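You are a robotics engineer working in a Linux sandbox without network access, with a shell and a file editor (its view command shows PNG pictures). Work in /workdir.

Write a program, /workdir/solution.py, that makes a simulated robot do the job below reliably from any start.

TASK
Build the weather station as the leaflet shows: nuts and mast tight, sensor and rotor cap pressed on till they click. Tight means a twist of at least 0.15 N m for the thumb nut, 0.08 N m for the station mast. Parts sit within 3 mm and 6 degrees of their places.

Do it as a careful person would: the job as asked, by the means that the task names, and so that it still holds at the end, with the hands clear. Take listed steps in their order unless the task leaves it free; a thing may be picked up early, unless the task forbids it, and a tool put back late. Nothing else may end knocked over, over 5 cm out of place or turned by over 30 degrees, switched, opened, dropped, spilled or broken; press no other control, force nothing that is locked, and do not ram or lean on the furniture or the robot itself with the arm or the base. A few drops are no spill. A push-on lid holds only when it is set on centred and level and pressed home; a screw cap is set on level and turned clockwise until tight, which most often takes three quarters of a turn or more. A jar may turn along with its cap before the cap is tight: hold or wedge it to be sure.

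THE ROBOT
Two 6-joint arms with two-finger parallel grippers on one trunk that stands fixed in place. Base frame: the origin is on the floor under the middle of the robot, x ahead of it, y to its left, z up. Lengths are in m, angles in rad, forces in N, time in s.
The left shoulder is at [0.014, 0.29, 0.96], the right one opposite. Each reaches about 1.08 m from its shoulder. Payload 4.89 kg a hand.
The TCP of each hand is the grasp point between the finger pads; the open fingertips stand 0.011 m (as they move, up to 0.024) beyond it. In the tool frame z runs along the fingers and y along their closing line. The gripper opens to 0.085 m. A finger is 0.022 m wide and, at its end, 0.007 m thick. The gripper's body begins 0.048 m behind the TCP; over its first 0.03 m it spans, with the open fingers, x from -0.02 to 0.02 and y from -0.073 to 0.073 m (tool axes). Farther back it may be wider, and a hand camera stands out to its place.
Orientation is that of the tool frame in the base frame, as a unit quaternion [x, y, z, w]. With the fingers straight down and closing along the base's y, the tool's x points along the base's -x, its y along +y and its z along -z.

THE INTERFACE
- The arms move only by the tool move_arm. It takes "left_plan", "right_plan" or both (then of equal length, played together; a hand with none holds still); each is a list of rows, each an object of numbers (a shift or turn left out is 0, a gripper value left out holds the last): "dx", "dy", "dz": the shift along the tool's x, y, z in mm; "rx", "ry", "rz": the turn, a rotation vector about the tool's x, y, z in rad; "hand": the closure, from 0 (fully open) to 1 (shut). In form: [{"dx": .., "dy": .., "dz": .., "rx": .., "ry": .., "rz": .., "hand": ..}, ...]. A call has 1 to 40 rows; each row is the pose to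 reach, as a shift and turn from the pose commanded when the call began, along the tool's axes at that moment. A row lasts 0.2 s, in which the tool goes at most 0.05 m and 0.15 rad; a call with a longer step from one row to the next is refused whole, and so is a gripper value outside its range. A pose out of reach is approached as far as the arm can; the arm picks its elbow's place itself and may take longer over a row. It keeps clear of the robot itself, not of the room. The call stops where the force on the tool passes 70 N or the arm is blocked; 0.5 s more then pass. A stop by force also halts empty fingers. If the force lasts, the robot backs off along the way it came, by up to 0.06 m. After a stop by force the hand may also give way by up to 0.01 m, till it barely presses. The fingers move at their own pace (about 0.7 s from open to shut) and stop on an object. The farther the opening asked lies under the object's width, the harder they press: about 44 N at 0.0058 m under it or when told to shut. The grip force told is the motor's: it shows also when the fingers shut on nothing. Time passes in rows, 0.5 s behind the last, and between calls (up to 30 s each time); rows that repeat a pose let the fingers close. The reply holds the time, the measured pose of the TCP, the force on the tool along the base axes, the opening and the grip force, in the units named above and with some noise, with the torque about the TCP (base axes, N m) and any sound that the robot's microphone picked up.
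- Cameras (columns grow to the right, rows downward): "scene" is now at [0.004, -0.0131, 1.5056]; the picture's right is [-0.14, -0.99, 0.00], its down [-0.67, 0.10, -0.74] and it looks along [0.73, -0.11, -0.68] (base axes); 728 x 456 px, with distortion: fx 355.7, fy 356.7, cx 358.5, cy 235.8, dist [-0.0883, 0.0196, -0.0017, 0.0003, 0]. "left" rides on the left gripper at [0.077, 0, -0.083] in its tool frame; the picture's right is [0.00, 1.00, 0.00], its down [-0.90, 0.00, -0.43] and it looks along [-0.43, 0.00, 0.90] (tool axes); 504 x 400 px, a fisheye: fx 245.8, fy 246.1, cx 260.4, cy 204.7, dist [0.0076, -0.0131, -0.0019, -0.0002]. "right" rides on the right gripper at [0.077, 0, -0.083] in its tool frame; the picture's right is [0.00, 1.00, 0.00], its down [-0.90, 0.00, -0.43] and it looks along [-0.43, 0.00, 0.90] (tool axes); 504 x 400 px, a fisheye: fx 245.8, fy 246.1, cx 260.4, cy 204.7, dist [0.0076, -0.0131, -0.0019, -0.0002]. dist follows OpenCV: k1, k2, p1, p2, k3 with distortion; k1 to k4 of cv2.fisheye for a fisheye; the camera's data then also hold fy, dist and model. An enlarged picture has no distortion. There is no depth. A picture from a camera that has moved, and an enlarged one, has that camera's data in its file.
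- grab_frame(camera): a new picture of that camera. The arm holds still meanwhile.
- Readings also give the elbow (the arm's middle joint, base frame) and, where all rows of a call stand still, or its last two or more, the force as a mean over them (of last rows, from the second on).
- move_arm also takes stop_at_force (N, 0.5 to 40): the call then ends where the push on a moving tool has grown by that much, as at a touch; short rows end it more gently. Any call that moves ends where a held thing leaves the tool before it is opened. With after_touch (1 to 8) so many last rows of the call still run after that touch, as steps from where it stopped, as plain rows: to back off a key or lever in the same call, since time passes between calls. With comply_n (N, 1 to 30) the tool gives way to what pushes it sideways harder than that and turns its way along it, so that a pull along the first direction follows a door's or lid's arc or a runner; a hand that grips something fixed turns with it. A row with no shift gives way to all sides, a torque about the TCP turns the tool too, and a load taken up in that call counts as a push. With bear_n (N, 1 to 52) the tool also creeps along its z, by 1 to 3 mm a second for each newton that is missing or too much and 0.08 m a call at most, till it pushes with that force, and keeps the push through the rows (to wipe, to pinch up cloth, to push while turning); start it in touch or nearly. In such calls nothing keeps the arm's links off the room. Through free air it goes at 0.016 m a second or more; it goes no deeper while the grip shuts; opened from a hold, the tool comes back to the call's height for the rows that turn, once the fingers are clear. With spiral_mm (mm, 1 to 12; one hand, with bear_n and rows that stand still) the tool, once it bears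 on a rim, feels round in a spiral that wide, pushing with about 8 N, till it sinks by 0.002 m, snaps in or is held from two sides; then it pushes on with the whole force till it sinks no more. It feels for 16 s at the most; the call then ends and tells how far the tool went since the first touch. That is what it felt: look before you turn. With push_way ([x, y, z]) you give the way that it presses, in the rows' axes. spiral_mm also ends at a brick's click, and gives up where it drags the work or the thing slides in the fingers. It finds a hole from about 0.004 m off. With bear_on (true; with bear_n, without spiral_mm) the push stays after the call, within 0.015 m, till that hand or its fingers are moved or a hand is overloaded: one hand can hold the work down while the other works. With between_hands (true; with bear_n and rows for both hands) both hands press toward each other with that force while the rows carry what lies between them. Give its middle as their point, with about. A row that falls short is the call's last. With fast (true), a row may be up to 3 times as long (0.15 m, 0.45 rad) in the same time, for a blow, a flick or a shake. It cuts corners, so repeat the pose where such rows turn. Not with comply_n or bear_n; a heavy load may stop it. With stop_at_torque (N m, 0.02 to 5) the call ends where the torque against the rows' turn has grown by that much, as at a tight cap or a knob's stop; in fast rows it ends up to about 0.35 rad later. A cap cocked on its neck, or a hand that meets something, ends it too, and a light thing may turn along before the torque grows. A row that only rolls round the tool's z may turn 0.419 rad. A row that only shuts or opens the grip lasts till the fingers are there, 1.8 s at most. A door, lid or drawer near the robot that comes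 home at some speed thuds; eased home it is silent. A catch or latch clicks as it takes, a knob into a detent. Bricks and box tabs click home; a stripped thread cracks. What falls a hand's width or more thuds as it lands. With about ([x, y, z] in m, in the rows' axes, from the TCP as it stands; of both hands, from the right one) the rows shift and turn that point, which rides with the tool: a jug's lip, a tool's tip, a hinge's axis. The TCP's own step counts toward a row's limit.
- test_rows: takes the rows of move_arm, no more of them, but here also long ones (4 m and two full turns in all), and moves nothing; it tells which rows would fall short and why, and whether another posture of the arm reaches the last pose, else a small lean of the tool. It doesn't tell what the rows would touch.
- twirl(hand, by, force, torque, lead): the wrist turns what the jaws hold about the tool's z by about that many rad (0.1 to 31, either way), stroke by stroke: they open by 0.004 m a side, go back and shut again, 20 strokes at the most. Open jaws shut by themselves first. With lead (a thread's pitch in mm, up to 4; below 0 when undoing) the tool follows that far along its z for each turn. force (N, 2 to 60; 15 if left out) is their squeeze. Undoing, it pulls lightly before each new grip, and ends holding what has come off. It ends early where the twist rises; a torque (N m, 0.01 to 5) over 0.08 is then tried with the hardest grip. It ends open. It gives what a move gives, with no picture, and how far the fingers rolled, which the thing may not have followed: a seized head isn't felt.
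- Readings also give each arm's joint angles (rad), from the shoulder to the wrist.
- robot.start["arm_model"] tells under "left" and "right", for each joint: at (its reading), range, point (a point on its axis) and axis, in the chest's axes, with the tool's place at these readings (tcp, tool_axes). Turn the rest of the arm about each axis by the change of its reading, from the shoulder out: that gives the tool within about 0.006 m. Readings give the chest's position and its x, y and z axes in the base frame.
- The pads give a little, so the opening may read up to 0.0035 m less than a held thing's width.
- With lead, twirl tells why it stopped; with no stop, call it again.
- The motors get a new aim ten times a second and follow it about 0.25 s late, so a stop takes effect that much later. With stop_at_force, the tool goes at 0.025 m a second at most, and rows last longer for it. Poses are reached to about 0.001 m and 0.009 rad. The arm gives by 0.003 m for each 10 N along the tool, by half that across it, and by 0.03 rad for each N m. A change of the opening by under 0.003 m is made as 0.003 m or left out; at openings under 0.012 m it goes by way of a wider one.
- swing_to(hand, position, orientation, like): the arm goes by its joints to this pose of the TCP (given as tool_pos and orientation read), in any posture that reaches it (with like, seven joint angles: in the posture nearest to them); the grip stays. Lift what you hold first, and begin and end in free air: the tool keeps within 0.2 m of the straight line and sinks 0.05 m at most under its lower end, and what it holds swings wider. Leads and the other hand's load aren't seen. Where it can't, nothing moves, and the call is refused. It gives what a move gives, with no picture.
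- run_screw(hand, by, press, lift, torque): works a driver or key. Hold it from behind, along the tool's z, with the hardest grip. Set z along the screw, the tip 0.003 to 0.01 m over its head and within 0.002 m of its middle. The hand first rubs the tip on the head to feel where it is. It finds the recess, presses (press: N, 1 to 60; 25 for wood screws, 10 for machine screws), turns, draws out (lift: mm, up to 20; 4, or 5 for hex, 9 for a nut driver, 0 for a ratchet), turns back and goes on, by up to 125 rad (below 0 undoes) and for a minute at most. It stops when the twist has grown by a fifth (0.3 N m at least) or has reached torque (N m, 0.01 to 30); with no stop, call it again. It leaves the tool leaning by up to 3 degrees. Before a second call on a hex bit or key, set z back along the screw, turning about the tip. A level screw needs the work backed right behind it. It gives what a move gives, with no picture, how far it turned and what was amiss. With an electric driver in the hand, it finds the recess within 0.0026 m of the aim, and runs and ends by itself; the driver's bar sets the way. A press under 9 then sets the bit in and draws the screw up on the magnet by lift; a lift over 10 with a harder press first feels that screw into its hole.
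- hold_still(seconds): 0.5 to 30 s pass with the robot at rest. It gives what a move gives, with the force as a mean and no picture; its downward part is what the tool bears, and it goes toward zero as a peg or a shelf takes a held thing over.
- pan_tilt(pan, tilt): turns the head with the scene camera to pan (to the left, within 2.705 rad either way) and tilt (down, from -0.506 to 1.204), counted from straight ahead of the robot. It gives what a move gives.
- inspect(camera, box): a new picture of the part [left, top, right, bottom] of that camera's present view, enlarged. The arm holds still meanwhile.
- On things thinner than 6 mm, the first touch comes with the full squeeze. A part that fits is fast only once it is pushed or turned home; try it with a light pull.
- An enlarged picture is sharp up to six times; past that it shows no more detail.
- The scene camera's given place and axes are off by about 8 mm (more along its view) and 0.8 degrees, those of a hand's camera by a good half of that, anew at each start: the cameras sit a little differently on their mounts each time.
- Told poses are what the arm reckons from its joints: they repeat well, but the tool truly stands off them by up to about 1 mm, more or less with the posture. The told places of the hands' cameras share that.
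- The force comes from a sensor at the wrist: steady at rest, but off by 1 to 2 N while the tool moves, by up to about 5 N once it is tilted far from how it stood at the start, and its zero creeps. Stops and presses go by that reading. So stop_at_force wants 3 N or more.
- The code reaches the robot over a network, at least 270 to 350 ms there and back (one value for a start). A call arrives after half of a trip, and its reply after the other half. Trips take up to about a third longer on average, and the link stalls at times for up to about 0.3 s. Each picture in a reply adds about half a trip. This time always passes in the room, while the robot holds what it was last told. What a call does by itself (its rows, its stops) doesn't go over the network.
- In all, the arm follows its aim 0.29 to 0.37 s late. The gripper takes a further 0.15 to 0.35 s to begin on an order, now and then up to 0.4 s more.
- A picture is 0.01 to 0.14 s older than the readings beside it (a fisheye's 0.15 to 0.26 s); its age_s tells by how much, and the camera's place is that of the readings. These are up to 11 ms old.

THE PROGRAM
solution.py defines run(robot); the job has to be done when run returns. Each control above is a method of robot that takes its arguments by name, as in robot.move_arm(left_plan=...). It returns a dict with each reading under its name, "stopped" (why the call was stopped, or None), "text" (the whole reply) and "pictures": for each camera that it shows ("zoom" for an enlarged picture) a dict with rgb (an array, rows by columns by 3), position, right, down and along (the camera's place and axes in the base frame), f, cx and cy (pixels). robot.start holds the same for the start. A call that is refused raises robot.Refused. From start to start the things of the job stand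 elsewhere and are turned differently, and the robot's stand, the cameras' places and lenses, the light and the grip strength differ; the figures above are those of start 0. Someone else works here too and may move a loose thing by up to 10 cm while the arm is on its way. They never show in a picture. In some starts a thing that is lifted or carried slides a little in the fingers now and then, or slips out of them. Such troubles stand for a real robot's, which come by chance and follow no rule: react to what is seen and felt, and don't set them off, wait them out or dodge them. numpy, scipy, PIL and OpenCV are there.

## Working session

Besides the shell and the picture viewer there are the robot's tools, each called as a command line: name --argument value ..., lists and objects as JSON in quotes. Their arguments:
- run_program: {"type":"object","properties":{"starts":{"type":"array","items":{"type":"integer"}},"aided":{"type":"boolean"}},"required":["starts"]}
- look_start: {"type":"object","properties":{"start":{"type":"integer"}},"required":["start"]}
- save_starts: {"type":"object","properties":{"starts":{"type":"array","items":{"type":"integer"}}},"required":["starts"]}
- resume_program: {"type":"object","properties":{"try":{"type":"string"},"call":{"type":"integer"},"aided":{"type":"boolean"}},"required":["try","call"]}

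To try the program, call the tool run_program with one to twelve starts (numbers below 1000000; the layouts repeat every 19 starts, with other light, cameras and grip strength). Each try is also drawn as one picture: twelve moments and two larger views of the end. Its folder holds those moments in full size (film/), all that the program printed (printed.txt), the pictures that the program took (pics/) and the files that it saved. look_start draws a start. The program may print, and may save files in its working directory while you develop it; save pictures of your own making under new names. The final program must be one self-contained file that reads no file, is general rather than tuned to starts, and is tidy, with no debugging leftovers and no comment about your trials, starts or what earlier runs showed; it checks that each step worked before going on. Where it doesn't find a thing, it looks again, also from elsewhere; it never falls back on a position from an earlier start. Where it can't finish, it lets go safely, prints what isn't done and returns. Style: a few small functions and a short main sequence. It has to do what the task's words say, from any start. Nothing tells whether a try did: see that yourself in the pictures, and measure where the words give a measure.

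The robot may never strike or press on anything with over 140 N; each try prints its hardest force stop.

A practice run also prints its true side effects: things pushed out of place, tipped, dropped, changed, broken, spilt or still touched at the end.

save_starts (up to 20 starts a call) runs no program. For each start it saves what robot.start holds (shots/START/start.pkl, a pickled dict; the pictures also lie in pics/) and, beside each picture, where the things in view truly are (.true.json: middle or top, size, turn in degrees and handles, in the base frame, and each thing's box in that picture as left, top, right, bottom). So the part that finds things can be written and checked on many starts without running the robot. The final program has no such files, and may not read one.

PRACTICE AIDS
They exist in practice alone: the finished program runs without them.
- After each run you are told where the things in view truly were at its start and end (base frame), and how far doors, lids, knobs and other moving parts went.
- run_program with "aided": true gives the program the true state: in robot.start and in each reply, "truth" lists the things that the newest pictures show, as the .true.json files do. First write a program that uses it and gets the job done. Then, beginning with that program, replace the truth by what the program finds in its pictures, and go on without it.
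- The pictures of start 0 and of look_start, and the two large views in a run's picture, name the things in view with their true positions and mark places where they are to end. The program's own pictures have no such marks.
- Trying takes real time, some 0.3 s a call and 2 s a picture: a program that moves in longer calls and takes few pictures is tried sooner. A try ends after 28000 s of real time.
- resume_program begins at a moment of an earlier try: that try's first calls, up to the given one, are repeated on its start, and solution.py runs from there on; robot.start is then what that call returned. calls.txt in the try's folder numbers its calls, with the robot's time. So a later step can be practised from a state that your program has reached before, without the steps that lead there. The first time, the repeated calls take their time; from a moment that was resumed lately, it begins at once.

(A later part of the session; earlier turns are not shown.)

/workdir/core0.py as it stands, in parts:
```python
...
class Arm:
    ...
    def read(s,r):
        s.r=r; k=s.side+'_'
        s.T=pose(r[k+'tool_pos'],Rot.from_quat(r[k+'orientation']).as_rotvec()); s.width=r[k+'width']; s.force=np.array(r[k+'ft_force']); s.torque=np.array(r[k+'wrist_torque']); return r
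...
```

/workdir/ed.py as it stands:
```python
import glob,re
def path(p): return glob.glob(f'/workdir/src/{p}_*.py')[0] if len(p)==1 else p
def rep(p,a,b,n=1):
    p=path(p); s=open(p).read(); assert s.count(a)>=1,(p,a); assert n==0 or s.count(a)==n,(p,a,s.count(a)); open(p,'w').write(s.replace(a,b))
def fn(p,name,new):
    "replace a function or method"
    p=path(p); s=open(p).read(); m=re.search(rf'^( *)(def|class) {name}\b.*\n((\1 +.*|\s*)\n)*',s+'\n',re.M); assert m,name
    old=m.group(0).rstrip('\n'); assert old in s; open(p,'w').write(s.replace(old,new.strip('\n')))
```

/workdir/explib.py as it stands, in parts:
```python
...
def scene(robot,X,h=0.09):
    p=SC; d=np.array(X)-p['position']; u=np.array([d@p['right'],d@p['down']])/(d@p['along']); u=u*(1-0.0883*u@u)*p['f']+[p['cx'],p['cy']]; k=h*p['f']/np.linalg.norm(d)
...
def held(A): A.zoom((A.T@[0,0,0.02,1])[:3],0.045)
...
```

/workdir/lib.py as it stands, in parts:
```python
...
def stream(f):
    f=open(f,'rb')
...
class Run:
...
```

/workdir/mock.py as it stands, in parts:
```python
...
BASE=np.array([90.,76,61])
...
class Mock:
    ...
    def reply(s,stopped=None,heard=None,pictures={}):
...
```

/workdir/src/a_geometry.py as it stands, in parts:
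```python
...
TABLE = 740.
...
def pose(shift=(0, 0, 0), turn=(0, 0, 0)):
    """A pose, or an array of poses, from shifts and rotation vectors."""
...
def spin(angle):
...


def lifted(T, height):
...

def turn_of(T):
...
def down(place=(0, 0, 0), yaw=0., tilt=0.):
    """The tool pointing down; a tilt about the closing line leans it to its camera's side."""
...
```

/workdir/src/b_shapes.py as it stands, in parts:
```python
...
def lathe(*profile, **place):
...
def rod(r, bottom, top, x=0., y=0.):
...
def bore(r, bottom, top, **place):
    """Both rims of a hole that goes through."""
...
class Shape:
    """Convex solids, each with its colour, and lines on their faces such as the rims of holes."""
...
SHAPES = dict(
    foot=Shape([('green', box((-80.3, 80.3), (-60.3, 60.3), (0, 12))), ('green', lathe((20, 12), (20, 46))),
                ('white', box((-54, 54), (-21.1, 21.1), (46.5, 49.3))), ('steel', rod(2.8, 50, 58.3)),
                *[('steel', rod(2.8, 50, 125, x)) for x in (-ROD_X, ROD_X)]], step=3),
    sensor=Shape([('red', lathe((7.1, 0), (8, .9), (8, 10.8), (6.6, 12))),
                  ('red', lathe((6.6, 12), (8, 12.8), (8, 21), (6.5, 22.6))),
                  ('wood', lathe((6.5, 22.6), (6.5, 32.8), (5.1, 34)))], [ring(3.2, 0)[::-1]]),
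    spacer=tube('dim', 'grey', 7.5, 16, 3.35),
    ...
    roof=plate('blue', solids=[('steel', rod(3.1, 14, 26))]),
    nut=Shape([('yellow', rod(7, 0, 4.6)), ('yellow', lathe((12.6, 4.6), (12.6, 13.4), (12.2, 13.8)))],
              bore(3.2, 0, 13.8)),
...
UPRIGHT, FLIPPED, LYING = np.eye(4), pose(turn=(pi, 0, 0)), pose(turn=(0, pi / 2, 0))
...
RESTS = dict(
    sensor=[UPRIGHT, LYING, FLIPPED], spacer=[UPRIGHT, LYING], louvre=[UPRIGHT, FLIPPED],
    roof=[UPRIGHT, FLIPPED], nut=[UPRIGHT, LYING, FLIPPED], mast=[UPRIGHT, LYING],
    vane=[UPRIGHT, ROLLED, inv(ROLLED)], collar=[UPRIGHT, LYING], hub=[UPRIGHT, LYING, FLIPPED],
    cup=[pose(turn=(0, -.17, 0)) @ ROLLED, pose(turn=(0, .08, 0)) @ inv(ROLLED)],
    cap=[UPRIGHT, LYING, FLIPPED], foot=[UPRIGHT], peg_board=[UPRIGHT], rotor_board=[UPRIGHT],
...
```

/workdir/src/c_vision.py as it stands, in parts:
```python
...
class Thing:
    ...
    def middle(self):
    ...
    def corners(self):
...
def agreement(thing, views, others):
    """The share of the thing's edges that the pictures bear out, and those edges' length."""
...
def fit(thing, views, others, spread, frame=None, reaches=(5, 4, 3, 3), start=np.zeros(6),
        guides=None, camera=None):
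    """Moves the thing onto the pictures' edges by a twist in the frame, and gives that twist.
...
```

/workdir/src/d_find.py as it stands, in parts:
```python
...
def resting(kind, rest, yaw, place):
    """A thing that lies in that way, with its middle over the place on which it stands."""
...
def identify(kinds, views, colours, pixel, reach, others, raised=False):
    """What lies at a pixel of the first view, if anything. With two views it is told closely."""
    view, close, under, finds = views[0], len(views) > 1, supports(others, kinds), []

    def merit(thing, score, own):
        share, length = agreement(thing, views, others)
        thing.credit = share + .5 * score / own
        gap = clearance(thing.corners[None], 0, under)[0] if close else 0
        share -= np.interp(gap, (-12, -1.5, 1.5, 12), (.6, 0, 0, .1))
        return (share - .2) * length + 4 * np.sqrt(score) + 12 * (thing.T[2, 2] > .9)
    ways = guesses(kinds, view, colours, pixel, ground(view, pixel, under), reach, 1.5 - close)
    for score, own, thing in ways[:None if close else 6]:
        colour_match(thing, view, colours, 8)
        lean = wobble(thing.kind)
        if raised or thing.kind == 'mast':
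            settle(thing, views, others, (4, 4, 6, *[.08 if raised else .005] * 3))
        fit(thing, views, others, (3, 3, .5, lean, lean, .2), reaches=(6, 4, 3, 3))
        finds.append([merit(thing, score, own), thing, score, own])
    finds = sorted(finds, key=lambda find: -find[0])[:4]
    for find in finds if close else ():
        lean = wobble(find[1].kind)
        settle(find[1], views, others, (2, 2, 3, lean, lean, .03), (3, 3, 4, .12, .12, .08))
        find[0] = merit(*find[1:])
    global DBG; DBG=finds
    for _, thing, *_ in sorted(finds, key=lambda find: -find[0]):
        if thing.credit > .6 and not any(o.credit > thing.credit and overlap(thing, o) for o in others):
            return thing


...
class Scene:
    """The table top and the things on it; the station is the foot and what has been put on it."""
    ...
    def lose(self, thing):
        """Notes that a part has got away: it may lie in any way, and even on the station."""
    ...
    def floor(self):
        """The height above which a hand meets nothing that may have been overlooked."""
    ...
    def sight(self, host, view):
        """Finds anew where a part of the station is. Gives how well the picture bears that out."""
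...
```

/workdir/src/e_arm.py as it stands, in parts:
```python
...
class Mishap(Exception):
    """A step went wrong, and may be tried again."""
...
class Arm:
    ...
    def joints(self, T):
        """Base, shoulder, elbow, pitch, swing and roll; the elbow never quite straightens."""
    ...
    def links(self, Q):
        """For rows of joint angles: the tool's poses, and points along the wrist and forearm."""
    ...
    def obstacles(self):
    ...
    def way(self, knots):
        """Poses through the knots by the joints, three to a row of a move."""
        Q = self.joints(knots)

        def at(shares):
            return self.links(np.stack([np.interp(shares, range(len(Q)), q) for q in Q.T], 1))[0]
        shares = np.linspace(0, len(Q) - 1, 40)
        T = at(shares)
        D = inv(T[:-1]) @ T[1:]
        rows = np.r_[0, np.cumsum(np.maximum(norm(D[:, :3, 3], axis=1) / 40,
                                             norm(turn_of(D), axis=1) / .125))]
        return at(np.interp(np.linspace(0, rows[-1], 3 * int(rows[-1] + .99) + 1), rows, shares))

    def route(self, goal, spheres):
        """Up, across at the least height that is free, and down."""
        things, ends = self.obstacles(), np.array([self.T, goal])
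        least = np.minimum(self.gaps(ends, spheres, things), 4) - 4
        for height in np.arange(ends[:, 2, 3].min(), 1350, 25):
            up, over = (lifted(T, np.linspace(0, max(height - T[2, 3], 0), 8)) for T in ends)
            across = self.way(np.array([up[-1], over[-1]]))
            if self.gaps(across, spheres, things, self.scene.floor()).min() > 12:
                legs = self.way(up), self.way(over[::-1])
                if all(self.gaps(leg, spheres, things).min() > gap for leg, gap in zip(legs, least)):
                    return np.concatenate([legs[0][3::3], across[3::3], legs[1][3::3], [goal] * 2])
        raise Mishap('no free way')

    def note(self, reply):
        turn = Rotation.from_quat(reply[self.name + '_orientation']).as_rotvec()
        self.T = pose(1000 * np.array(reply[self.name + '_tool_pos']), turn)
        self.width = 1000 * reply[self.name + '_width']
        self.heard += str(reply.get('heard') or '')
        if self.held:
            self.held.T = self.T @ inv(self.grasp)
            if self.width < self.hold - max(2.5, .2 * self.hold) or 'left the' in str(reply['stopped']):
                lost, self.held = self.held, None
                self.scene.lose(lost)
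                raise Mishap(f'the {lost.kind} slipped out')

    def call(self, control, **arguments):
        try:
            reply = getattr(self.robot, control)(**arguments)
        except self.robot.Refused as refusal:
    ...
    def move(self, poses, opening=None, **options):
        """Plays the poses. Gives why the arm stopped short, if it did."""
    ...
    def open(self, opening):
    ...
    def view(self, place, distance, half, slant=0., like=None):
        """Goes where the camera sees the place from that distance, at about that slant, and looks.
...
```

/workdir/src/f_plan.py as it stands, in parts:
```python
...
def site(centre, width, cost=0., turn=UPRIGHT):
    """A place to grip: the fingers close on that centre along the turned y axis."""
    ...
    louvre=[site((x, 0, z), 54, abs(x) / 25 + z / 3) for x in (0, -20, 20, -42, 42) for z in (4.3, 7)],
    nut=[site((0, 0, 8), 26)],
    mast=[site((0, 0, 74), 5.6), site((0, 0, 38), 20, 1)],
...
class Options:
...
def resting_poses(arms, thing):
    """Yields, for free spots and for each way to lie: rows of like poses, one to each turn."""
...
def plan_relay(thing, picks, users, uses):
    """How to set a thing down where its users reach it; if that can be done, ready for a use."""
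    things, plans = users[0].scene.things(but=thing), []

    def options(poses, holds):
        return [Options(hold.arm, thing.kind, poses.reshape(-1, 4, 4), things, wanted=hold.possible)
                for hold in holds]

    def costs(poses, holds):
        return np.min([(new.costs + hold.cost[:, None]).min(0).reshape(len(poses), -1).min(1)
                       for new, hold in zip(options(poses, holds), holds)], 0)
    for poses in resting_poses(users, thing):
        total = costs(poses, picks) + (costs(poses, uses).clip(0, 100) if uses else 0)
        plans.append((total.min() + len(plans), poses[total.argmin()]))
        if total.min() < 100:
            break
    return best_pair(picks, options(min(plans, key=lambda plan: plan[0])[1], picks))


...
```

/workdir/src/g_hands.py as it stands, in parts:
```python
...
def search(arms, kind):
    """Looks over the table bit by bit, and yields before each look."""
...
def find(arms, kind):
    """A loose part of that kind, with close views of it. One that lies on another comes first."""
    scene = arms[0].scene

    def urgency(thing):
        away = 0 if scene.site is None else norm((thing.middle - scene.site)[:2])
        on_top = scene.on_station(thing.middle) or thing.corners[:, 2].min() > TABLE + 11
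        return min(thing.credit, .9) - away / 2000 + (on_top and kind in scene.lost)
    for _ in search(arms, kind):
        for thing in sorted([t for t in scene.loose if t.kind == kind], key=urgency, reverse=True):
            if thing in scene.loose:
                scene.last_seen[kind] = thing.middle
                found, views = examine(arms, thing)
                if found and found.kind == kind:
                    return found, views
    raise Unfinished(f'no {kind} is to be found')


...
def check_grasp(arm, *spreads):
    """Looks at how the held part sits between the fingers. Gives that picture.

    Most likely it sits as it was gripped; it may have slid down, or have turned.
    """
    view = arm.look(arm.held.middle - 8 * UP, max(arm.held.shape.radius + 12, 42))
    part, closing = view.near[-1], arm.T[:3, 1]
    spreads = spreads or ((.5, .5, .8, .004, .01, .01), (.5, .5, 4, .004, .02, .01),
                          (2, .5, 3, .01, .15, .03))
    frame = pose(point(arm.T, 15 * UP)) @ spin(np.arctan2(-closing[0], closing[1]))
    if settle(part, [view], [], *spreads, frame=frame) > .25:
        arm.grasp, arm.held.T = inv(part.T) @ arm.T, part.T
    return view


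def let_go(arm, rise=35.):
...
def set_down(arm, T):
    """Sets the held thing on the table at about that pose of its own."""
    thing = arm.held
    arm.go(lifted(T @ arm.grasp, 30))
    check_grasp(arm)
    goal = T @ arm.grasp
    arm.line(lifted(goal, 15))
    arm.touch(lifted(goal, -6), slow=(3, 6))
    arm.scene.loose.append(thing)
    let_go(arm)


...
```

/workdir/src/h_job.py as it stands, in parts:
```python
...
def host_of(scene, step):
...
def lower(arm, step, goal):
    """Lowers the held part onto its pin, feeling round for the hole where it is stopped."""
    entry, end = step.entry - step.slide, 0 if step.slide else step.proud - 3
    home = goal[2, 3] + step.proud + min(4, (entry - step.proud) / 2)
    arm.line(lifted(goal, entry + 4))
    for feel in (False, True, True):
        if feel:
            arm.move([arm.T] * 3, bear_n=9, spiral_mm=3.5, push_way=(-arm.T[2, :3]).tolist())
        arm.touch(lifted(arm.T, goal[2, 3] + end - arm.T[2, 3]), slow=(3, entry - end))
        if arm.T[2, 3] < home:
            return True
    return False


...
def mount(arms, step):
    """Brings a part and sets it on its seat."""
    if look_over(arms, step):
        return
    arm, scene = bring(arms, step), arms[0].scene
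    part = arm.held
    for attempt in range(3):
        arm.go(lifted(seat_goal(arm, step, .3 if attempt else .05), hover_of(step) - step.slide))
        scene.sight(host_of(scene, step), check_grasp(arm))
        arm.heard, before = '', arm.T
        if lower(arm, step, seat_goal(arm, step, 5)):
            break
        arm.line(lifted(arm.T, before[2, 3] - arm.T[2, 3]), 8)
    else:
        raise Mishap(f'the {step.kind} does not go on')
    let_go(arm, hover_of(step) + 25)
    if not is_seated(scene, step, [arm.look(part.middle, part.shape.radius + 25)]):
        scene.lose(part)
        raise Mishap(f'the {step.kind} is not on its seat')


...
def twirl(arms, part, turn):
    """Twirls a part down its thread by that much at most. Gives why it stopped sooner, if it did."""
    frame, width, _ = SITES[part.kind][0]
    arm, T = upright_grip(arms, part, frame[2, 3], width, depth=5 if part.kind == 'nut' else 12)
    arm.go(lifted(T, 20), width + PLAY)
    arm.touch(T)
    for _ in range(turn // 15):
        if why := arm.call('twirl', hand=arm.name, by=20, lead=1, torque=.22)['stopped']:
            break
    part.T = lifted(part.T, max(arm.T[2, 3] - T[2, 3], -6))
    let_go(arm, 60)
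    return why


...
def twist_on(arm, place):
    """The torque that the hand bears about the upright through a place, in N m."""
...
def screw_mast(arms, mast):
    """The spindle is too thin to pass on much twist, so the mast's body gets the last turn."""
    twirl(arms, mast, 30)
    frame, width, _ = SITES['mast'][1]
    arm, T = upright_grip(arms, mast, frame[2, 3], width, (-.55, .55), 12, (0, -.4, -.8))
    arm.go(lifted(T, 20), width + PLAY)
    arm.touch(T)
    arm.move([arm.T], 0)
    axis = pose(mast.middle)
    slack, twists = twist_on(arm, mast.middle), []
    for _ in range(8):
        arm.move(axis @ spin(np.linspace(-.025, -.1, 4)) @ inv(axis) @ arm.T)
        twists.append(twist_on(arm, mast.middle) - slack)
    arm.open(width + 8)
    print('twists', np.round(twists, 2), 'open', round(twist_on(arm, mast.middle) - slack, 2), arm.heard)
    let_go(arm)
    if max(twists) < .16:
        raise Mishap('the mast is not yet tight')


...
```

View /workdir/tmp/a.png

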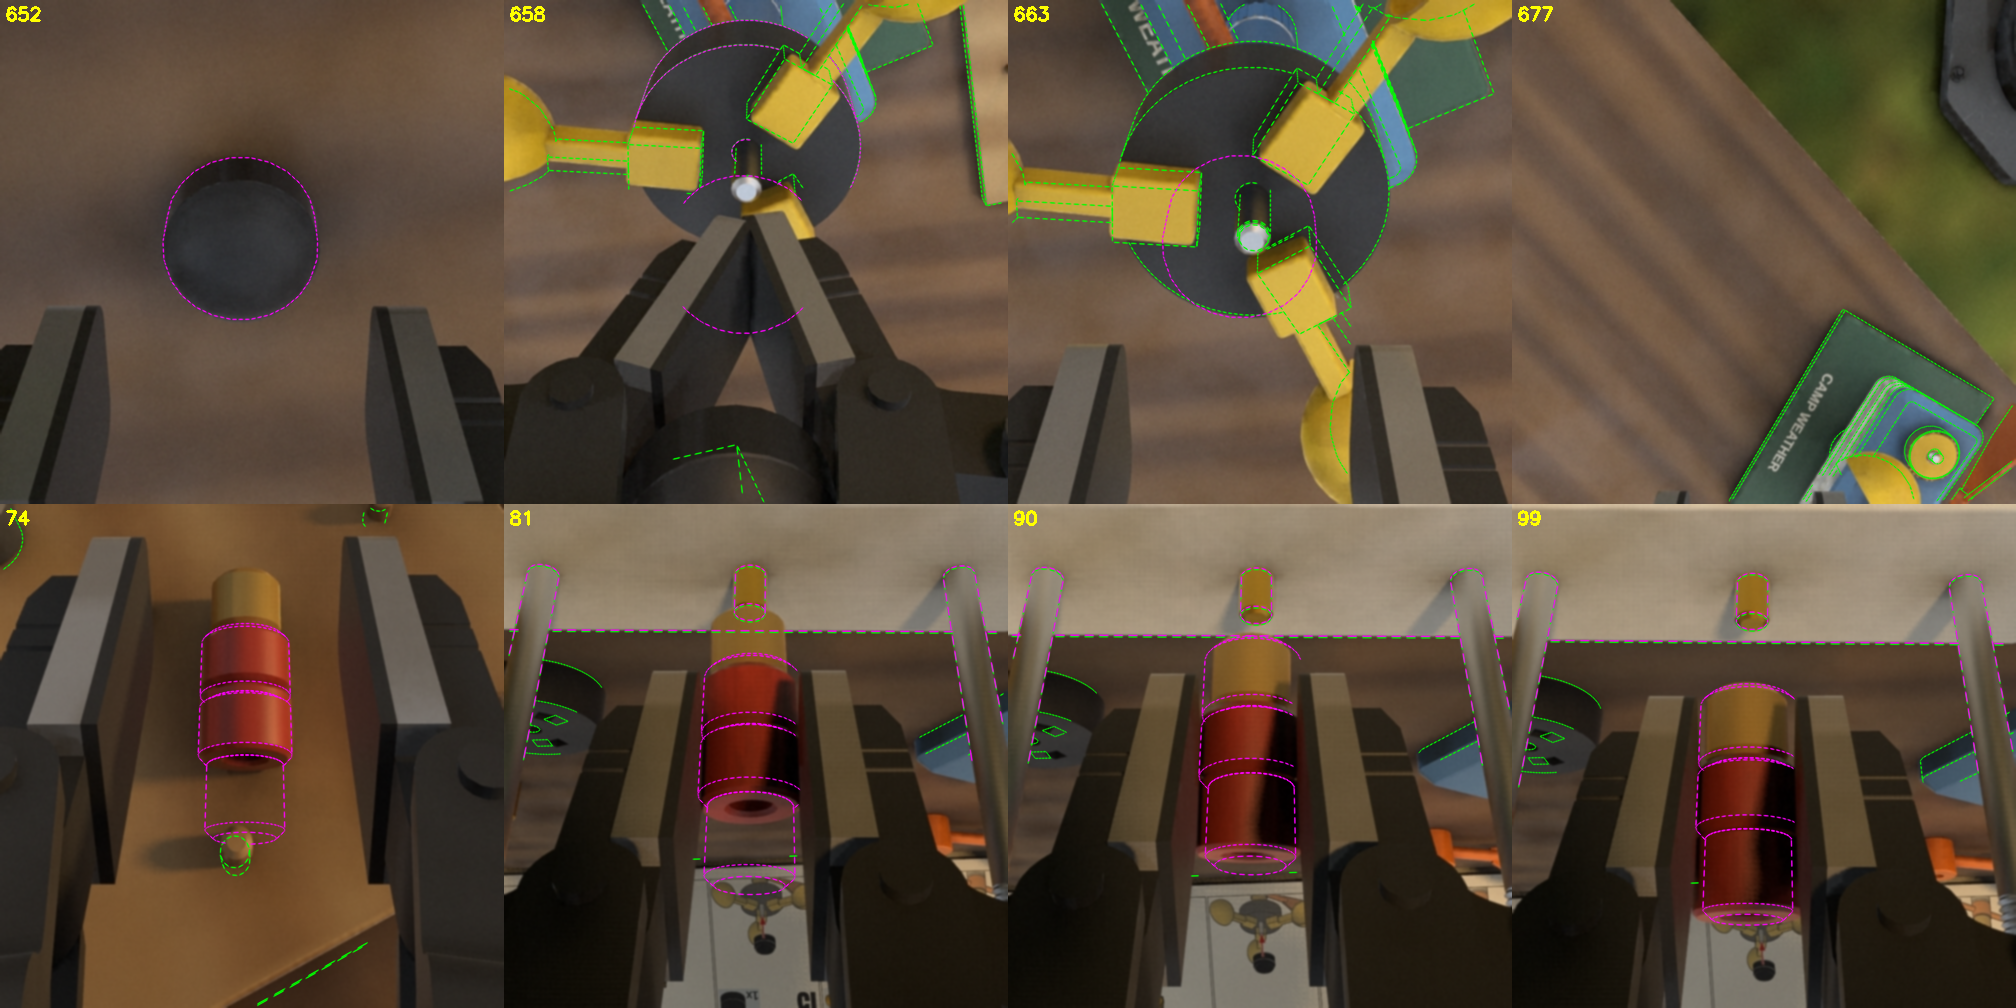

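```bash
cd /workdir && cat > tmp/v.py <<'E'
exec(open('/workdir/lib.py').read())
R=Run(128)
for n in range(653,663):
    k,kw,r=R.calls[n]; print(n,k,len(kw.get('right_plan',[])),r.get('t'),np.round(1000*np.array(r.get('right_tool_pos',[0,0,0]))-[0,0,740],1),r.get('right_width'),r.get('right_finger_force'),r.get('right_ft_force'),r.get('stopped'),r.get('heard'))
import re,collections
# in-hand shares by kind, and widths
S=collections.defaultdict(list)
for s in (115,117,118,120,122,123,126,128,130,131):
    L=open(sorted(_g.glob(f'/workdir/runs/*_start{s}'))[-1]+'/log.txt').read().split('\n')
    for a,b in zip(L,L[1:]):
        if '> check_grasp' in a:
            m=re.search(r'settle (\w+)\(.*moved \[(.*?)\].*share ([\d.]+)',b)
            if m: S[m.group(1)].append((float(m.group(3)),s,int(b.split()[0])))
for k,v in S.items(): print(k,len(v),'median',np.median([x[0] for x in v]),sorted(v)[:7])
E
python3 tmp/v.py
```

```text
653 move_arm 3 1999.7 [ 661.2 -465.4   52.1] 0.036 0.1 [-0.8, 0.4, -0.1] None None
654 move_arm 8 2002.4 [ 661.9 -465.1   27. ] 0.036 0.1 [-0.9, 0.4, -0.1] None None
655 move_arm 1 2004.3 [ 661.8 -465.2   27.1] 0.0255 35.3 [-0.7, 0.5, 0.0] None None
656 move_arm 5 2006.3 [ 661.8 -465.4   52.1] 0.0255 34.8 [-0.8, 0.5, -0.6] None None
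657 move_arm 22 2011.9 [714.5  29.1 268.3] 0.0212 25.6 [-0.4, 0.4, 0.0] None None
658 inspect 0 None [   0    0 -740] None None None None None
659 move_arm 3 2014.7 [714.1  29.2 259.8] 0.0212 25.6 [-0.6, 0.5, 0.1] None None
660 move_arm 14 2018.6 [713.9  28.9 249.4] 0.0209 25.2 [-0.7, 0.4, 1.0] stopped in row 14 (right hand): the force on the tool changed by as much as was asked; the commanded pose now lies on the row's line, as far along as the tool got None
661 move_arm 1 2020.8 [713.9  28.9 249.4] 0.0287 0.0 [-0.7, 0.4, 0.3] None thud
662 move_arm 6 2023.1 [714.   28.9 294.1] 0.0287 0.1 [-0.8, 0.6, -0.9] None None
sensor 18 median 0.67 [(0.52, 115, 90), (0.57, 115, 81), (0.58, 115, 108), (0.6, 115, 99), (0.63, 131, 141), (0.65, 122, 138), (0.65, 123, 143)]
spacer 63 median 0.83 [(0.34, 123, 365), (0.36, 123, 422), (0.37, 123, 451), (0.56, 123, 336), (0.7, 115, 296), (0.72, 131, 188), (0.73, 115, 255)]
louvre 31 median 0.83 [(0.76, 118, 203), (0.76, 123, 307), (0.77, 131, 208), (0.78, 122, 263), (0.79, 122, 203), (0.79, 123, 208), (0.79, 131, 269)]
roof 10 median 0.8200000000000001 [(0.79, 126, 320), (0.8, 117, 337), (0.8, 118, 325), (0.81, 122, 322), (0.81, 131, 329), (0.83, 120, 331), (0.84, 115, 356)]
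nut 31 median 0.65 [(0.57, 115, 606), (0.6, 115, 582), (0.61, 115, 439), (0.61, 115, 471), (0.61, 115, 487), (0.61, 115, 511), (0.61, 115, 534)]
foot 9 median 0.75 [(0.72, 118, 97), (0.73, 117, 100), (0.74, 131, 116), (0.75, 120, 117), (0.75, 123, 99), (0.75, 126, 113), (0.77, 122, 115)]
mast 8 median 0.72 [(0.68, 122, 396), (0.69, 130, 438), (0.7, 118, 400), (0.7, 126, 412), (0.74, 131, 421), (0.77, 120, 403), (0.78, 117, 429)]
vane 9 median 0.68 [(0.63, 122, 466), (0.66, 130, 508), (0.67, 128, 479), (0.67, 131, 490), (0.68, 117, 499), (0.69, 126, 483), (0.71, 118, 469)]
collar 8 median 0.885 [(0.82, 131, 511), (0.84, 118, 488), (0.87, 130, 530), (0.88, 117, 518), (0.89, 122, 485), (0.9, 120, 494), (0.9, 126, 502)]
hub 8 median 0.905 [(0.87, 122, 505), (0.89, 120, 513), (0.9, 118, 507), (0.9, 131, 530), (0.91, 130, 549), (0.92, 117, 537), (0.92, 126, 521)]
cup 74 median 0.74 [(0.59, 131, 561), (0.6, 117, 565), (0.6, 117, 597), (0.6, 117, 600), (0.6, 131, 564), (0.61, 118, 571), (0.62, 118, 568)]
cap 9 median 0.79 [(0.32, 128, 658), (0.75, 126, 638), (0.76, 118, 624), (0.77, 120, 638), (0.79, 128, 704), (0.79, 130, 688), (0.81, 122, 645)]
```

```bash
cd /workdir && cat > tmp/v.py <<'E'
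exec(open('/workdir/lib.py').read())
import re,collections
W=collections.defaultdict(list); S=collections.defaultdict(list)
for d in sorted(_g.glob('/workdir/runs/02[13]_start*'))+sorted(_g.glob('/workdir/runs/01[89]_start*')):
    try: calls=[c for c in stream(d+'/rec.pkl') if not isinstance(c[2],str)]
    except Exception as e: continue
    L=open(d+'/log.txt').read().split('\n'); kind={}
    for l in L:
        m=re.search(r'> take \S+ \d+ (\w+)\(',l)
        if m: kind[int(l.split()[0])]=m.group(1)
    for a,b in zip(L,L[1:]):
        if '> check_grasp' in a:
            m=re.search(r'settle (\w+)\(.*moved \[(.*?)\].*share ([\d.]+)',b)
            if m: S[m.group(1)].append((float(m.group(3)),d[-12:].split('/')[-1],int(b.split()[0])))
    hold={}; k=None
    for n,(c,kw,r) in enumerate(calls):
        k=kind.get(n,k)
        if c!='move_arm': continue
        side='left' if 'left_plan' in kw else 'right'; h=kw[side+'_plan'][0].get('hand'); w=r[side+'_width']*1000
        if h==1 and w>3: hold[side]=w
        elif h is not None: hold.pop(side,None)
        elif side in hold and abs(w-hold[side])>1.2:
            if w>1: W[k].append((d.split('/')[-1],n,round(hold[side],1),round(w,1)))
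            hold[side]=w
for k,v in W.items(): print(k,v)
for k,v in S.items(): print(k,len(v),[x for x in sorted(v)[:5] if x[0]<.56])
E
python3 tmp/v.py
```

```text
roof [('023_start115', 335, 54.0, 27.4)]
cap [('023_start128', 657, 25.5, 21.2)]
louvre 68 []
foot 15 []
sensor 27 [(0.52, '023_start115', 90)]
spacer 103 [(0.34, '023_start123', 365), (0.36, '023_start123', 422), (0.37, '023_start123', 451), (0.55, '021_start99', 307)]
roof 15 []
nut 44 []
mast 13 []
vane 16 []
collar 14 []
hub 13 []
cup 132 []
cap 14 [(0.32, '023_start128', 658)]
```

```bash
cd /workdir && python3 - <<'E'
from ed import *
rep('b',"('wood', lathe((6.5, 22.6)","('brass', lathe((6.5, 22.6)")
rep('b',"('yellow', rod(7, 0, 4.6))","('yellow', lathe((6.3, 0), (7, .7), (7, 4.6)))")
rep('c',"        return found\n\n    def share_of","        found['brass'] = np.maximum(found['yellow'], found['wood']).clip(-.1, .1)\n        return found\n\n    def share_of")
rep('d',"(-12, -1.5, 1.5, 12)","(-8, -1.5, 1.5, 12)")
fn('e','route','''
    def route(self, goal, spheres):
        """Up, across and down. What is carried stays as low as the things on the way allow."""
        things, ends = self.obstacles(), np.array([self.T, goal])
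        track = self.way(ends)
        needed = np.full(len(track), ends[:, 2, 3].min())
        needed[[0, -1]] = ends[:, 2, 3]
        apart = norm(track[:, None, :2, 3] - track[:, :2, 3], axis=2)
        ramps = (apart - 35).clip(0) * (2 if self.held else .5)
        while True:
            heights = (needed - ramps).max(1)
            across = self.links(self.joints(lifted(track, heights - track[:, 2, 3])))[0]
            blocked = self.gaps(across, spheres, things, self.scene.floor()) < 13
            if not blocked.any() or heights.max() > 1350:
                break
            needed[blocked] = heights[blocked] + 15
        up, over = (self.way(lifted(T, np.linspace(0, height - T[2, 3], 8)))
                    for T, height in zip(ends, heights[[0, -1]]))
        gaps = [self.gaps(leg, spheres, things) for leg in (up, over)]
        if blocked.any() or any(gap.min() < min(gap[0], 4) - 4 for gap in gaps):
            raise Mishap('no free way')
        return np.concatenate([up[3::3], self.way(across)[3::3], over[::-1][3::3], [goal] * 2])
''')
rep('e',"shares = np.linspace(0, len(Q) - 1, 40)","shares = np.linspace(0, len(Q) - 1, 40 + len(Q))")
fn('e','note','''
    def note(self, reply):
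        turn = Rotation.from_quat(reply[self.name + '_orientation']).as_rotvec()
        self.T = pose(1000 * np.array(reply[self.name + '_tool_pos']), turn)
        self.width = 1000 * reply[self.name + '_width']
        self.heard += str(reply.get('heard') or '')
        if part := self.held:
            part.T = self.T @ inv(self.grasp)
            if self.width < 2 or 'left the' in str(reply['stopped']):
                self.held = None
            if not self.held or abs(self.width - self.hold) > 2.5:
                self.hold = self.width
                self.scene.lose(part)
                raise Mishap(f'the {part.kind} slipped')
''')
rep('f',"nut=[site((0, 0, 8), 26)],","nut=[site((0, 0, 8), 26), site((0, 0, 6.5), 26, 2)],")
rep('f','''        total = costs(poses, picks) + (costs(poses, uses).clip(0, 100) if uses else 0)
''','''        total = costs(poses, picks)
        if uses:
            total += costs(poses, uses).clip(0, 130 - 30 * poses[0, 0, 2, 2])
''')
rep('f','''    """How to set a thing down where its users reach it; if that can be done, ready for a use."""''',
'''    """How to set a thing down where its users reach it: ready for a use, or else more upright."""''')
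rep('g','''Gives that picture.

    Most likely it sits as it was gripped; it may have slid down, or have turned.''','''Gives that picture, if it shows there.

    Most likely it sits as it was gripped; it may have slid down, or have turned.''')
rep('g','''frame=frame) > .25:
        arm.grasp, arm.held.T = inv(part.T) @ arm.T, part.T
    return view
''','''frame=frame) > .4:
        arm.grasp, arm.held.T = inv(part.T) @ arm.T, part.T
        return view
''')
rep('g','''    thing = arm.held
    for poses in resting_poses([arm], thing):''','''    thing = arm.held
    arm.scene.upset.add(thing.kind)
    for poses in resting_poses([arm], thing):''')
rep('h','''        scene.sight(host_of(scene, step), check_grasp(arm))
''','''        if not (view := check_grasp(arm)):
            raise Mishap(f'the {step.kind} sits badly in the fingers')
        scene.sight(host_of(scene, step), view)
''')
rep('h','''        if arm.T[2, 3] < home:
            return True
    return False''','''        if arm.T[2, 3] < home:
            return norm((arm.T - goal)[:2, 3]) < 5.5
    return False''')
rep('h',"max(arm.T[2, 3] - T[2, 3], -6))","np.clip(arm.T[2, 3] - T[2, 3], -6, 0))")
rep('h','''    axis = pose(mast.middle)
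    slack, twists = twist_on(arm, mast.middle), []
    for _ in range(8):
        arm.move(axis @ spin(np.linspace(-.025, -.1, 4)) @ inv(axis) @ arm.T)
        twists.append(twist_on(arm, mast.middle) - slack)
    arm.open(width + 8)
    print('twists', np.round(twists, 2), 'open', round(twist_on(arm, mast.middle) - slack, 2), arm.heard)
    let_go(arm)
    if max(twists) < .16:
''','''    axis, slack, twists = pose(mast.middle), twist_on(arm, mast.middle), [0]
    while len(twists) < 9 and twists[-1] < .22:
        arm.move(axis @ spin(np.linspace(-.025, -.1, 4)) @ inv(axis) @ arm.T)
        twists.append(twist_on(arm, mast.middle) - slack)
    let_go(arm)
    if max(twists) < .16:
''')
E
grep -h twists runs/023_start*/printed.txt; export OMP_NUM_THREADS=1; python3 loc.py a 115 | cut -c1-150 | head -20
```

```text
twists [0.13 0.2  0.3  0.37 0.49 0.44 0.4  0.38] open 0.19 
twists [0.04 0.1  0.35 0.24 0.21 0.05 0.3  0.44] open 0.13 
twists [0.04 0.06 0.17 0.1  0.04 0.05 0.25 0.16] open -0.16 
twists [0.14 0.13 0.26 0.19 0.14 0.35 0.39 0.28] open 0.02 
twists [0.09 0.11 0.22 0.22 0.14 0.29 0.38 0.31] open 0.05 
twists [0.06 0.09 0.16 0.37 0.32 0.32 0.23 0.18] open 0.02 
twists [0.12 0.1  0.24 0.24 0.16 0.05 0.23 0.32] open -0.01 
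twists [0.18 0.18 0.36 0.31 0.3  0.22 0.42 0.45] open -0.01 
115 72 sensor [791.  195.5  17.5] 0.0 1.04 -> ('sensor', [802.0, 216.1, 16.8], 0.0, 1.19)
   close 115 447 [(184, 'nut', -1.0, 0.0), (159, 'nut', 1.0, -4.2)]
   close 115 463 [(184, 'nut', -1.0, 0.4), (160, 'nut', 1.0, -3.8)]
   close 115 479 [(182, 'nut', -1.0, 0.6), (166, 'nut', 1.0, -3.6)]
   close 115 503 [(174, 'nut', -1.0, 0.3), (148, 'nut', 1.0, -4.2)]
   close 115 542 [(185, 'nut', -1.0, 0.0), (159, 'nut', 1.0, -3.9)]
   close 115 598 [(169, 'nut', -1.0, 0.1), (143, 'nut', 1.0, -4.2)]
115 598 nut [844.8 329.9   0. ] 1.0 1.14 -> ('nut', [844.5, 330.0, 13.9], -1.0, 1.03)
115 28 cases 26 s
```

```bash
cd /workdir && sed -i 's/twists\[-1\] < .22/twists[-1] < .25/' src/h_job.py && cat > tmp/h.py <<'E'
import sys; sys.argv=['x']; __name__='x'
exec(open('/workdir/loc.py').read())
R=Run(115)
S=[(n,d) for n,d in R.settles if d['kind']=='nut' and len(d['views'])==2 and abs(d['after'][2,3]-747)<12]
def test(name,boss,disc,hole=3.2,lines=()):
    SHAPES['nut']=Shape([('yellow',lathe(*boss)),('yellow',lathe(*disc))],[*bore(hole,0,13.8),*lines])
    out=[]
    for flipped in (False,True):
        r=[]
        for n,d in S:
            if (n>420)!=flipped: continue
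            views=[R.view(k) for k in d['views']]; row=[]
            for rest in (UPRIGHT,FLIPPED):
                t=resting('nut',rest,0,np.r_[d['after'][:2,3],TABLE]); fit(t,views,[],(3,3,.5,.001,.001,.2)); s,l=agreement(t,views,[]); row+=[s,(s-.2)*l]
            r.append(row)
        out.append(np.mean(r,0).round(2).tolist())
    print(name,'truly up',out[0],'truly flipped',out[1])
D=((12.6,4.6),(12.6,13.4),(12.2,13.8))
test('old',((7,0),(7,4.6)),D)
for r in 6.5,7.5,8: test(f'r{r}',((r,0),(r,4.6)),D)
test('cone',((6.6,0),(7.6,4.6)),D)
for r in 7,7.5:
  test(f'plain {r}',((r,0),(r,4.6)),((12.5,4.6),(12.5,13.8)))
  test(f'both {r}',((r,0),(r,4.6)),((12.2,4.6),(12.6,5),(12.6,13.4),(12.2,13.8)))
  test(f'plain+ring {r}',((r,0),(r,4.6)),((12.5,4.6),(12.5,13.8)),3.5)
E
OMP_NUM_THREADS=1 python3 tmp/h.py
```

```text
old truly up [0.68, 100.09, 0.35, 28.32] truly flipped [0.51, 64.81, 0.7, 94.3]
r6.5 truly up [0.68, 100.09, 0.36, 28.87] truly flipped [0.51, 64.81, 0.59, 73.22]
r7.5 truly up [0.68, 100.09, 0.35, 28.02] truly flipped [0.51, 64.81, 0.69, 94.83]
r8 truly up [0.68, 100.09, 0.34, 27.26] truly flipped [0.51, 64.81, 0.69, 94.99]
cone truly up [0.68, 100.09, 0.31, 24.14] truly flipped [0.51, 64.81, 0.61, 88.09]
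plain 7 truly up [0.7, 64.39, 0.36, 29.34] truly flipped [0.52, 41.32, 0.71, 96.14]
both 7 truly up [0.69, 102.0, 0.4, 53.17] truly flipped [0.51, 65.76, 0.69, 131.19]
plain+ring 7 truly up [0.68, 62.56, 0.34, 26.16] truly flipped [0.54, 43.47, 0.69, 93.43]
plain 7.5 truly up [0.7, 64.39, 0.35, 28.71] truly flipped [0.52, 41.32, 0.7, 95.87]
both 7.5 truly up [0.69, 102.0, 0.39, 52.19] truly flipped [0.51, 65.76, 0.68, 130.97]
plain+ring 7.5 truly up [0.68, 62.56, 0.33, 25.21] truly flipped [0.54, 43.47, 0.68, 92.01]
```

```bash
cd /workdir && python3 - <<'E'
from ed import *
rep('b','''Shape([('yellow', lathe((6.3, 0), (7, .7), (7, 4.6))), ('yellow', lathe((12.6, 4.6), (12.6, 13.4), (12.2, 13.8)))],
              bore(3.2, 0, 13.8)),''','''Shape([('yellow', lathe((7.2, 0), (7.2, 4.6))),
               ('yellow', lathe((12.2, 4.6), (12.6, 5), (12.6, 13.4), (12.2, 13.8)))],
              bore(3.2, 0, 13.8)),''')
E
wc mock.py; grep -n "def \|class \|environ" mock.py | cut -c1-160; tail -25 mock.py | cut -c1-220
```

```text
  161   755 12041 mock.py
4:def world(k):
16:def rgb_of(c):
20:def render(C,f,c,size,things,rng):
47:class Mock:
48:    class Refused(Exception): pass
49:    def __init__(s,k,slip=0,someone=0):
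57:    def note(s,*a): _say('MOCK',*a); s.notes.append(' '.join(map(str,a)))
58:    def reply(s,stopped=None,heard=None,pictures={}):
62:    def inspect(s,camera,box):
70:    def seats(s,t):
74:    def floor(s,t):
84:    def fingers(s,a,w):
108:    def move_arm(s,left_plan=None,right_plan=None,stop_at_force=None,bear_n=None,spiral_mm=None,push_way=None,stop_at_torque=None):
150:    def hold_still(s,seconds): s.tq+=.02; return s.reply()
151:    def twirl(s,hand,by,lead,torque,**k):
157:        m=Mock(k,float(os.environ.get('SLIP',0))); t0=time.process_time(); buf=io.StringIO()
                    for _ in range(50):
                        t.T=resting(t.kind,RESTS[t.kind][s.rng.integers(len(RESTS[t.kind]))],s.rng.random()*6.3,np.r_[T[:2,3]+s.rng.normal(0,50,2),TABLE]).T
                        if t.T[0,3]>600 and min(o.distance(t.corners).min() for o in s.W if o is not t)>2: break
                    s.note('slip',_s(t)); return s.reply('the held thing left the tool','thud')
            if stop_at_force and not h and min(abs(s.w[a]-45),abs(s.w[a]-12))<.01:
                for t in s.W:
                    if t.kind in KIT and A.gaps(T[None],hand_spheres(s.w[a]),[t],0)[0]<0: t.T=pose((T-P)[:3,3]*(1,1,0))@t.T
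            sp=hand_spheres(s.w[a]); others=[t for t in s.W if not(h and t is h[0])]+hand_things(s.T[b:='left' if a=='right' else 'right'],s.w[b])
            if not h and stop_at_force and s.w[a]<1 and s.station and T[2,3]-24.4<s.station[-1].corners[:,2].max(): return s.reply('force')
            if A.gaps(T[None],sp,others)[0]<-.5: hit|={'hand hits '+t.kind+str(sp[(t.distance(carried(T,sp[:,:3]))-sp[:,3]).argmin()].round().tolist()) for t in others if A.gaps(T[None],sp,[t],0)[0]<-.5} or {'hand hits t
            if h and not stop_at_force: hit|={f'{h[0].kind} hits '+t.kind for t in others if norm(t.middle-h[0].middle)<t.shape.radius+h[0].shape.radius and t.kind!='finger' and t.distance(carried(h[0].T,h[0].shape.point
        if hit: s.note('HIT',hit)
        return s.reply()
    def hold_still(s,seconds): s.tq+=.02; return s.reply()
    def twirl(s,hand,by,lead,torque,**k):
        s.t+=100; s.w[hand]=dict(nut=32,mast=14)[s.station[-1].kind]; t=s.station[-1]; d={'nut':5.4,'mast':4}[t.kind]; t.T=lifted(t.T,-d); s.T[hand]=lifted(s.T[hand],-d)
        return s.reply('the twist at the wrist rose to the torque asked for')
if __name__=='__main__':
    import os
    for k in map(int,sys.argv[1:]):
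        m=Mock(k,float(os.environ.get('SLIP',0))); t0=time.process_time(); buf=io.StringIO()
        with contextlib.redirect_stdout(buf): run(m,f'/workdir/tmp/mock{k}.txt',None,None)
        bad=collections.Counter(n for n in m.notes if not n.startswith(('seated','slip')))
        out=buf.getvalue().split('\n'); out=[f'{l}x{n}' if n>1 else l for l,n in collections.Counter(out).items() if l]
        print(k,f'on:{len(m.station)} cpu {time.process_time()-t0:.0f}',' | '.join(out).replace('Trying again: ','')[-900:],list(bad)[:6],flush=True)
```

```bash
cd /workdir && sed -n '1,19p;47,57p;70,107p' mock.py | cut -c1-260
```

```text
import sys,pickle,time,io
exec(open('/workdir/lib.py').read())
exec(compile(open('/workdir/dev.py').read(),'/workdir/dev.py','exec'))
def world(k):
    g=pickle.load(open('/workdir/tmp/good.pkl','rb'))[k]; h=pickle.load(open('/workdir/tmp/things.pkl','rb'))[k]
    W=[Thing(a,T) for a,T in g]
    for a,T in h:
        if a=='spacer' and sum(t.kind==a for t in W)<6 and all(norm(t.T[:3,3]-T[:3,3])>15 for t in W): W.append(Thing(a,T))
    for t in W:
        if t.T[2,2]>.98 and t.kind in KIT and t.kind not in('vane','cup'):
            t.T=pose(np.r_[t.T[:2,3],TABLE+8*(t.T[2,3]>744)])@spin(turn_of(t.T)[2])
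        t.T=lifted(t.T,max(TABLE-t.corners[:,2].min(),0))
        while t.kind in KIT and min(o.distance(carried(t.T,t.shape.points)).min() for o in W if o.kind in FIXTURES)<-1 and t.kind!='mast': t.T=lifted(t.T,.5)
    return W
BASE=np.array([90.,76,61])
def rgb_of(c):
    c=dict(steel='white',sky='white',dim='grey').get(c,c); a,b,l=COLOURS[c][0]
    return (BASE+4)*np.exp(np.array([a+l,l,b+l]))-4
LIGHT=unit(np.array([.3,.4,1]))
class Mock:
    class Refused(Exception): pass
    def __init__(s,k,slip=0,someone=0):
        s.rng=np.random.default_rng(k); s.W=world(k%19); s.t=0; s.tq=0; s.slip=slip; s.someone=someone; s.station=[]; s.notes=[]
        s.T=dict(left=down((550,105,1055)),right=down((537,-407,1049))); s.w=dict(left=85.,right=85.); s.held=dict(left=None,right=None)
        s.E={a:pose(s.rng.normal(0,2.5,3),s.rng.normal(0,.005,3)) for a in s.T}
        lens=dict(f=246.,cx=260.4,cy=204.7,rgb=np.zeros((400,504,3),np.uint8)); s.start=s.reply(); s.start['pictures']=dict(left=lens,right=lens)
        s.arm={a:object.__new__(Arm) for a in s.T}
        for a,A in s.arm.items(): A.side=1 if a=='left' else -1; A.base=np.array([60.,420*A.side,960])
        s.foot=next(t for t in s.W if t.kind=='foot')
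    def note(s,*a): _say('MOCK',*a); s.notes.append(' '.join(map(str,a)))
    def seats(s,t):
        for st in STEPS:
            host=next((x for x in [s.foot]+s.station if x.kind==st.host),None)
            if st.kind==t.kind and host and not any(x is not t and x.kind==t.kind and norm(x.T[:3,3]-(host.T@st.offset)[:3,3])<9 for x in s.station): yield st,host.T@st.offset
    def floor(s,t):
        if t.kind in('spacer','collar') and t.T[2,2]<-.9:
            F=pose(2*t.shape.middle)@FLIPPED; t.T=t.T@F
            for a,h in s.held.items():
                if h and h[0] is t: s.held[a]=t,h[1]@F
        near=[(norm(t.T[:2,3]-S[:2,3]),st,S) for st,S in s.seats(t) if norm(t.T[:2,3]-S[:2,3])<8 and t.T[2,2]>.97]
        if near:
            d,st,S=min(near,key=lambda e:e[2][2,3]); h=t.T[2,3]-S[2,3]
            if h>-4: return (h-st.entry if d>.9 and h>st.entry-2 else h-st.proud),st,S
        return t.corners[:,2].min()-TABLE,None,None
    def fingers(s,a,w):
        T=s.T[a]; heard=None
        if s.held[a]:
            if w>s.w[a]+1:
                t=s.held[a][0]; s.held[a]=None; s.w[a]=w
                if t not in s.station and not any(h and h[0] is t for h in s.held.values()):
                    d,st,S=s.floor(t); t.T=lifted(t.T,-d)
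                    if st:
                        if t not in s.station: s.station.append(t); s.note('seated',t.kind,'off',norm(t.T[:2,3]-S[:2,3]).round(2),'drop',round(d,1))
                        t.T=min(S@spin(np.arange(0,6.28,.01)) if st.host=='mast' else alike(t.kind,S),key=lambda X:norm(X-t.T)); t.T=lifted(t.T,st.proud)
                    elif abs(d)>3: s.note('DROP',t.kind,round(d,1))
                    if not st and min(abs(R[2,2]-t.T[2,2]) for R in RESTS[t.kind])>.3: s.note('topples',t.kind); t.T=resting(t.kind,RESTS[t.kind][0],1.,np.r_[t.middle[:2],TABLE]).T
            return
        s.t+=abs(w-s.w[a])/120
        if w<s.w[a]:
            tip=fingertip(20); pad=box(np.arange(-11,11.1,1),np.arange(-s.w[a]/2,s.w[a]/2,.25),np.arange(-14,24.1,1.5))
            for t in sorted(s.W,key=lambda t:t.distance(point(T,(0,0,18))[None])[0])[:1]:
                ins=pad[t.distance(carried(T,pad))<0]; ins=ins[ins[:,2]<fingertip(np.ptp(ins[:,1]))] if len(ins) else ins
                if len(ins) and np.ptp(ins[:,1])>w:
                    mid=(ins[:,1].max()+ins[:,1].min())/2
                    if abs(mid)>1.5: s.note('grip off centre',t.kind,round(mid,1))
                    if t not in s.station: t.T=pose(-mid*T[:3,1])@t.T
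                    s.w[a]=np.ptp(ins[:,1])-.3; s.held[a]=t,inv(T)@t.T; return
        s.w[a]=w
```

```bash
cd /workdir && python3 - <<'E'
from ed import *
rep('mock.py',"    return W\nBASE","""    for kind,r in FLIP.items():
        for t in [t for t in W if t.kind==kind]: t.T=resting(kind,RESTS[kind][r],turn_of(t.T)[2],np.r_[t.middle[:2],t.corners[:,2].min()]).T
    return W
import os
FLIP={e.split(':')[0]:int(e.split(':')[1]) for e in os.environ.get('FLIP','').split(',') if e}
_sinit=Scene.__init__
def _sinit2(s): _sinit(s); s.upset|=set(FLIP)
Scene.__init__=_sinit2
BASE""")
rep('mock.py',"c=dict(steel='white',","c=dict(brass='wood',steel='white',")
rep('d',"    global DBG; DBG=finds\n","")
s=open('loc.py').read(); s='\n'.join(l for l in s.split('\n') if 'DBG' not in l and 'if riv' not in l); open('loc.py','w').write(s)
E
export OMP_NUM_THREADS=1; (FLIP=nut:2,hub:2,cap:2,sensor:2 timeout 550 python3 mock.py 1 > tmp/l1.txt 2>&1 & FLIP=louvre:1,roof:1,vane:1,mast:1 timeout 550 python3 mock.py 3 > tmp/l2.txt 2>&1; wait); cat tmp/l1.txt tmp/l2.txt | cut -c1-1200
```

```text
1 on:10 cpu 398 the nut could not be brought to its seat.x8 | Not finished: the nut could not be brought to its seat. Not yet put on: nut, nut, mast, vane, collar, hub, cup, cup, cup, cap. | calls 890 t 1569 cpu 398 mem 358 []
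3 on:0 cpu 11 Not finished: the right camera could not be calibrated. Not yet put on: sensor, spacer, spacer, louvre, spacer, spacer, louvre, spacer, spacer, roof, nut, nut, mast, vane, collar, hub, cup, cup, cup, cap. | calls 63 t 132 cpu 11 mem 264 []
```

```bash
cd /workdir && grep "plan_relay\|MOCK" tmp/mock1.txt | cut -c1-200 | head -24 | sed 's/   */ /g'
```

```text
 82 158.8 24.7 = plan_relay sensor(791.7,199.7,41.2 up-1.00 c1.30) (left:103 right:87) (left) (left:94 right:94) -> (left:103 left:9 166)
 109 216.4 29.6 MOCK seated sensor off 0.05 drop -0.0
 132 261.8 34.5 MOCK seated spacer off 0.14 drop 8.1
 153 303.8 39.5 MOCK seated spacer off 0.04 drop 8.4
 173 345.0 44.4 MOCK seated louvre off 0.15 drop 0.0
 182 357.7 51.6 = plan_relay spacer(826.9,152.8,16.4 up0.00 c1.28) (left:150 right:4) (left) (left:75 right:75) -> (left:150 left:136 42)
 212 426.9 57.0 MOCK seated spacer off 0.22 drop 6.3
 233 471.2 61.7 MOCK seated spacer off 0.28 drop 6.2
 252 506.4 66.3 MOCK seated louvre off 0.1 drop 0.0
 261 518.1 70.8 = plan_relay spacer(966.9,205.7,7.6 up0.00 c1.36) (left:58 right:0) (left) (left:75 right:75) -> (left:58 left:56 463)
 288 573.3 75.0 MOCK seated spacer off 0.43 drop 6.1
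 307 609.5 80.0 MOCK seated spacer off 0.07 drop 6.1
 328 656.0 85.7 MOCK seated roof off 0.21 drop 0.0
 338 673.2 91.5 = plan_relay nut(625.3,137.4,13.8 up-1.00 c1.24) (left:21 right:21) (left) (left:8 right:8) -> (left:21 left:1 316)
 354 702.9 100.3 = plan_relay nut(613.3,135.0,12.5 up0.00 c1.36) (left:74 right:106) (left) (left:8 right:8) -> (left:74 left:74 54)
 370 726.6 108.1 = plan_relay nut(613.1,135.0,12.5 up-0.00 c1.35) (left:74 right:106) (left) (left:8 right:8) -> (left:74 left:74 54)
 386 750.5 116.3 = plan_relay nut(613.2,134.9,12.5 up-0.00 c1.35) (left:74 right:106) (left) (left:8 right:8) -> (left:74 left:74 54)
 408 792.1 125.9 = plan_relay nut(613.2,134.9,12.5 up-0.00 c1.34) (left:74 right:106) (left) (left:8 right:8) -> (left:74 left:74 54)
 424 816.4 134.2 = plan_relay nut(613.3,134.9,12.5 up-0.00 c1.34) (left:74 right:106) (left) (left:8 right:8) -> (left:74 left:74 54)
 440 840.3 141.9 = plan_relay nut(613.2,134.9,12.5 up-0.00 c1.33) (left:74 right:106) (left) (left:8 right:8) -> (left:74 left:74 54)
 456 864.0 151.4 = plan_relay nut(613.3,134.9,12.5 up-0.00 c1.36) (left:74 right:106) (left) (left:8 right:8) -> (left:74 left:74 54)
 478 905.6 160.2 = plan_relay nut(613.1,134.8,12.5 up-0.00 c1.35) (left:74 right:106) (left) (left:8 right:8) -> (left:74 left:74 54)
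 494 930.3 168.8 = plan_relay nut(613.3,134.9,12.5 up-0.00 c1.34) (left:74 right:106) (left) (left:8 right:8) -> (left:74 left:74 54)
 510 954.0 177.3 = plan_relay nut(613.2,135.0,12.5 up-0.00 c1.34) (left:74 right:106) (left) (left:8 right:8) -> (left:74 left:74 54)
```

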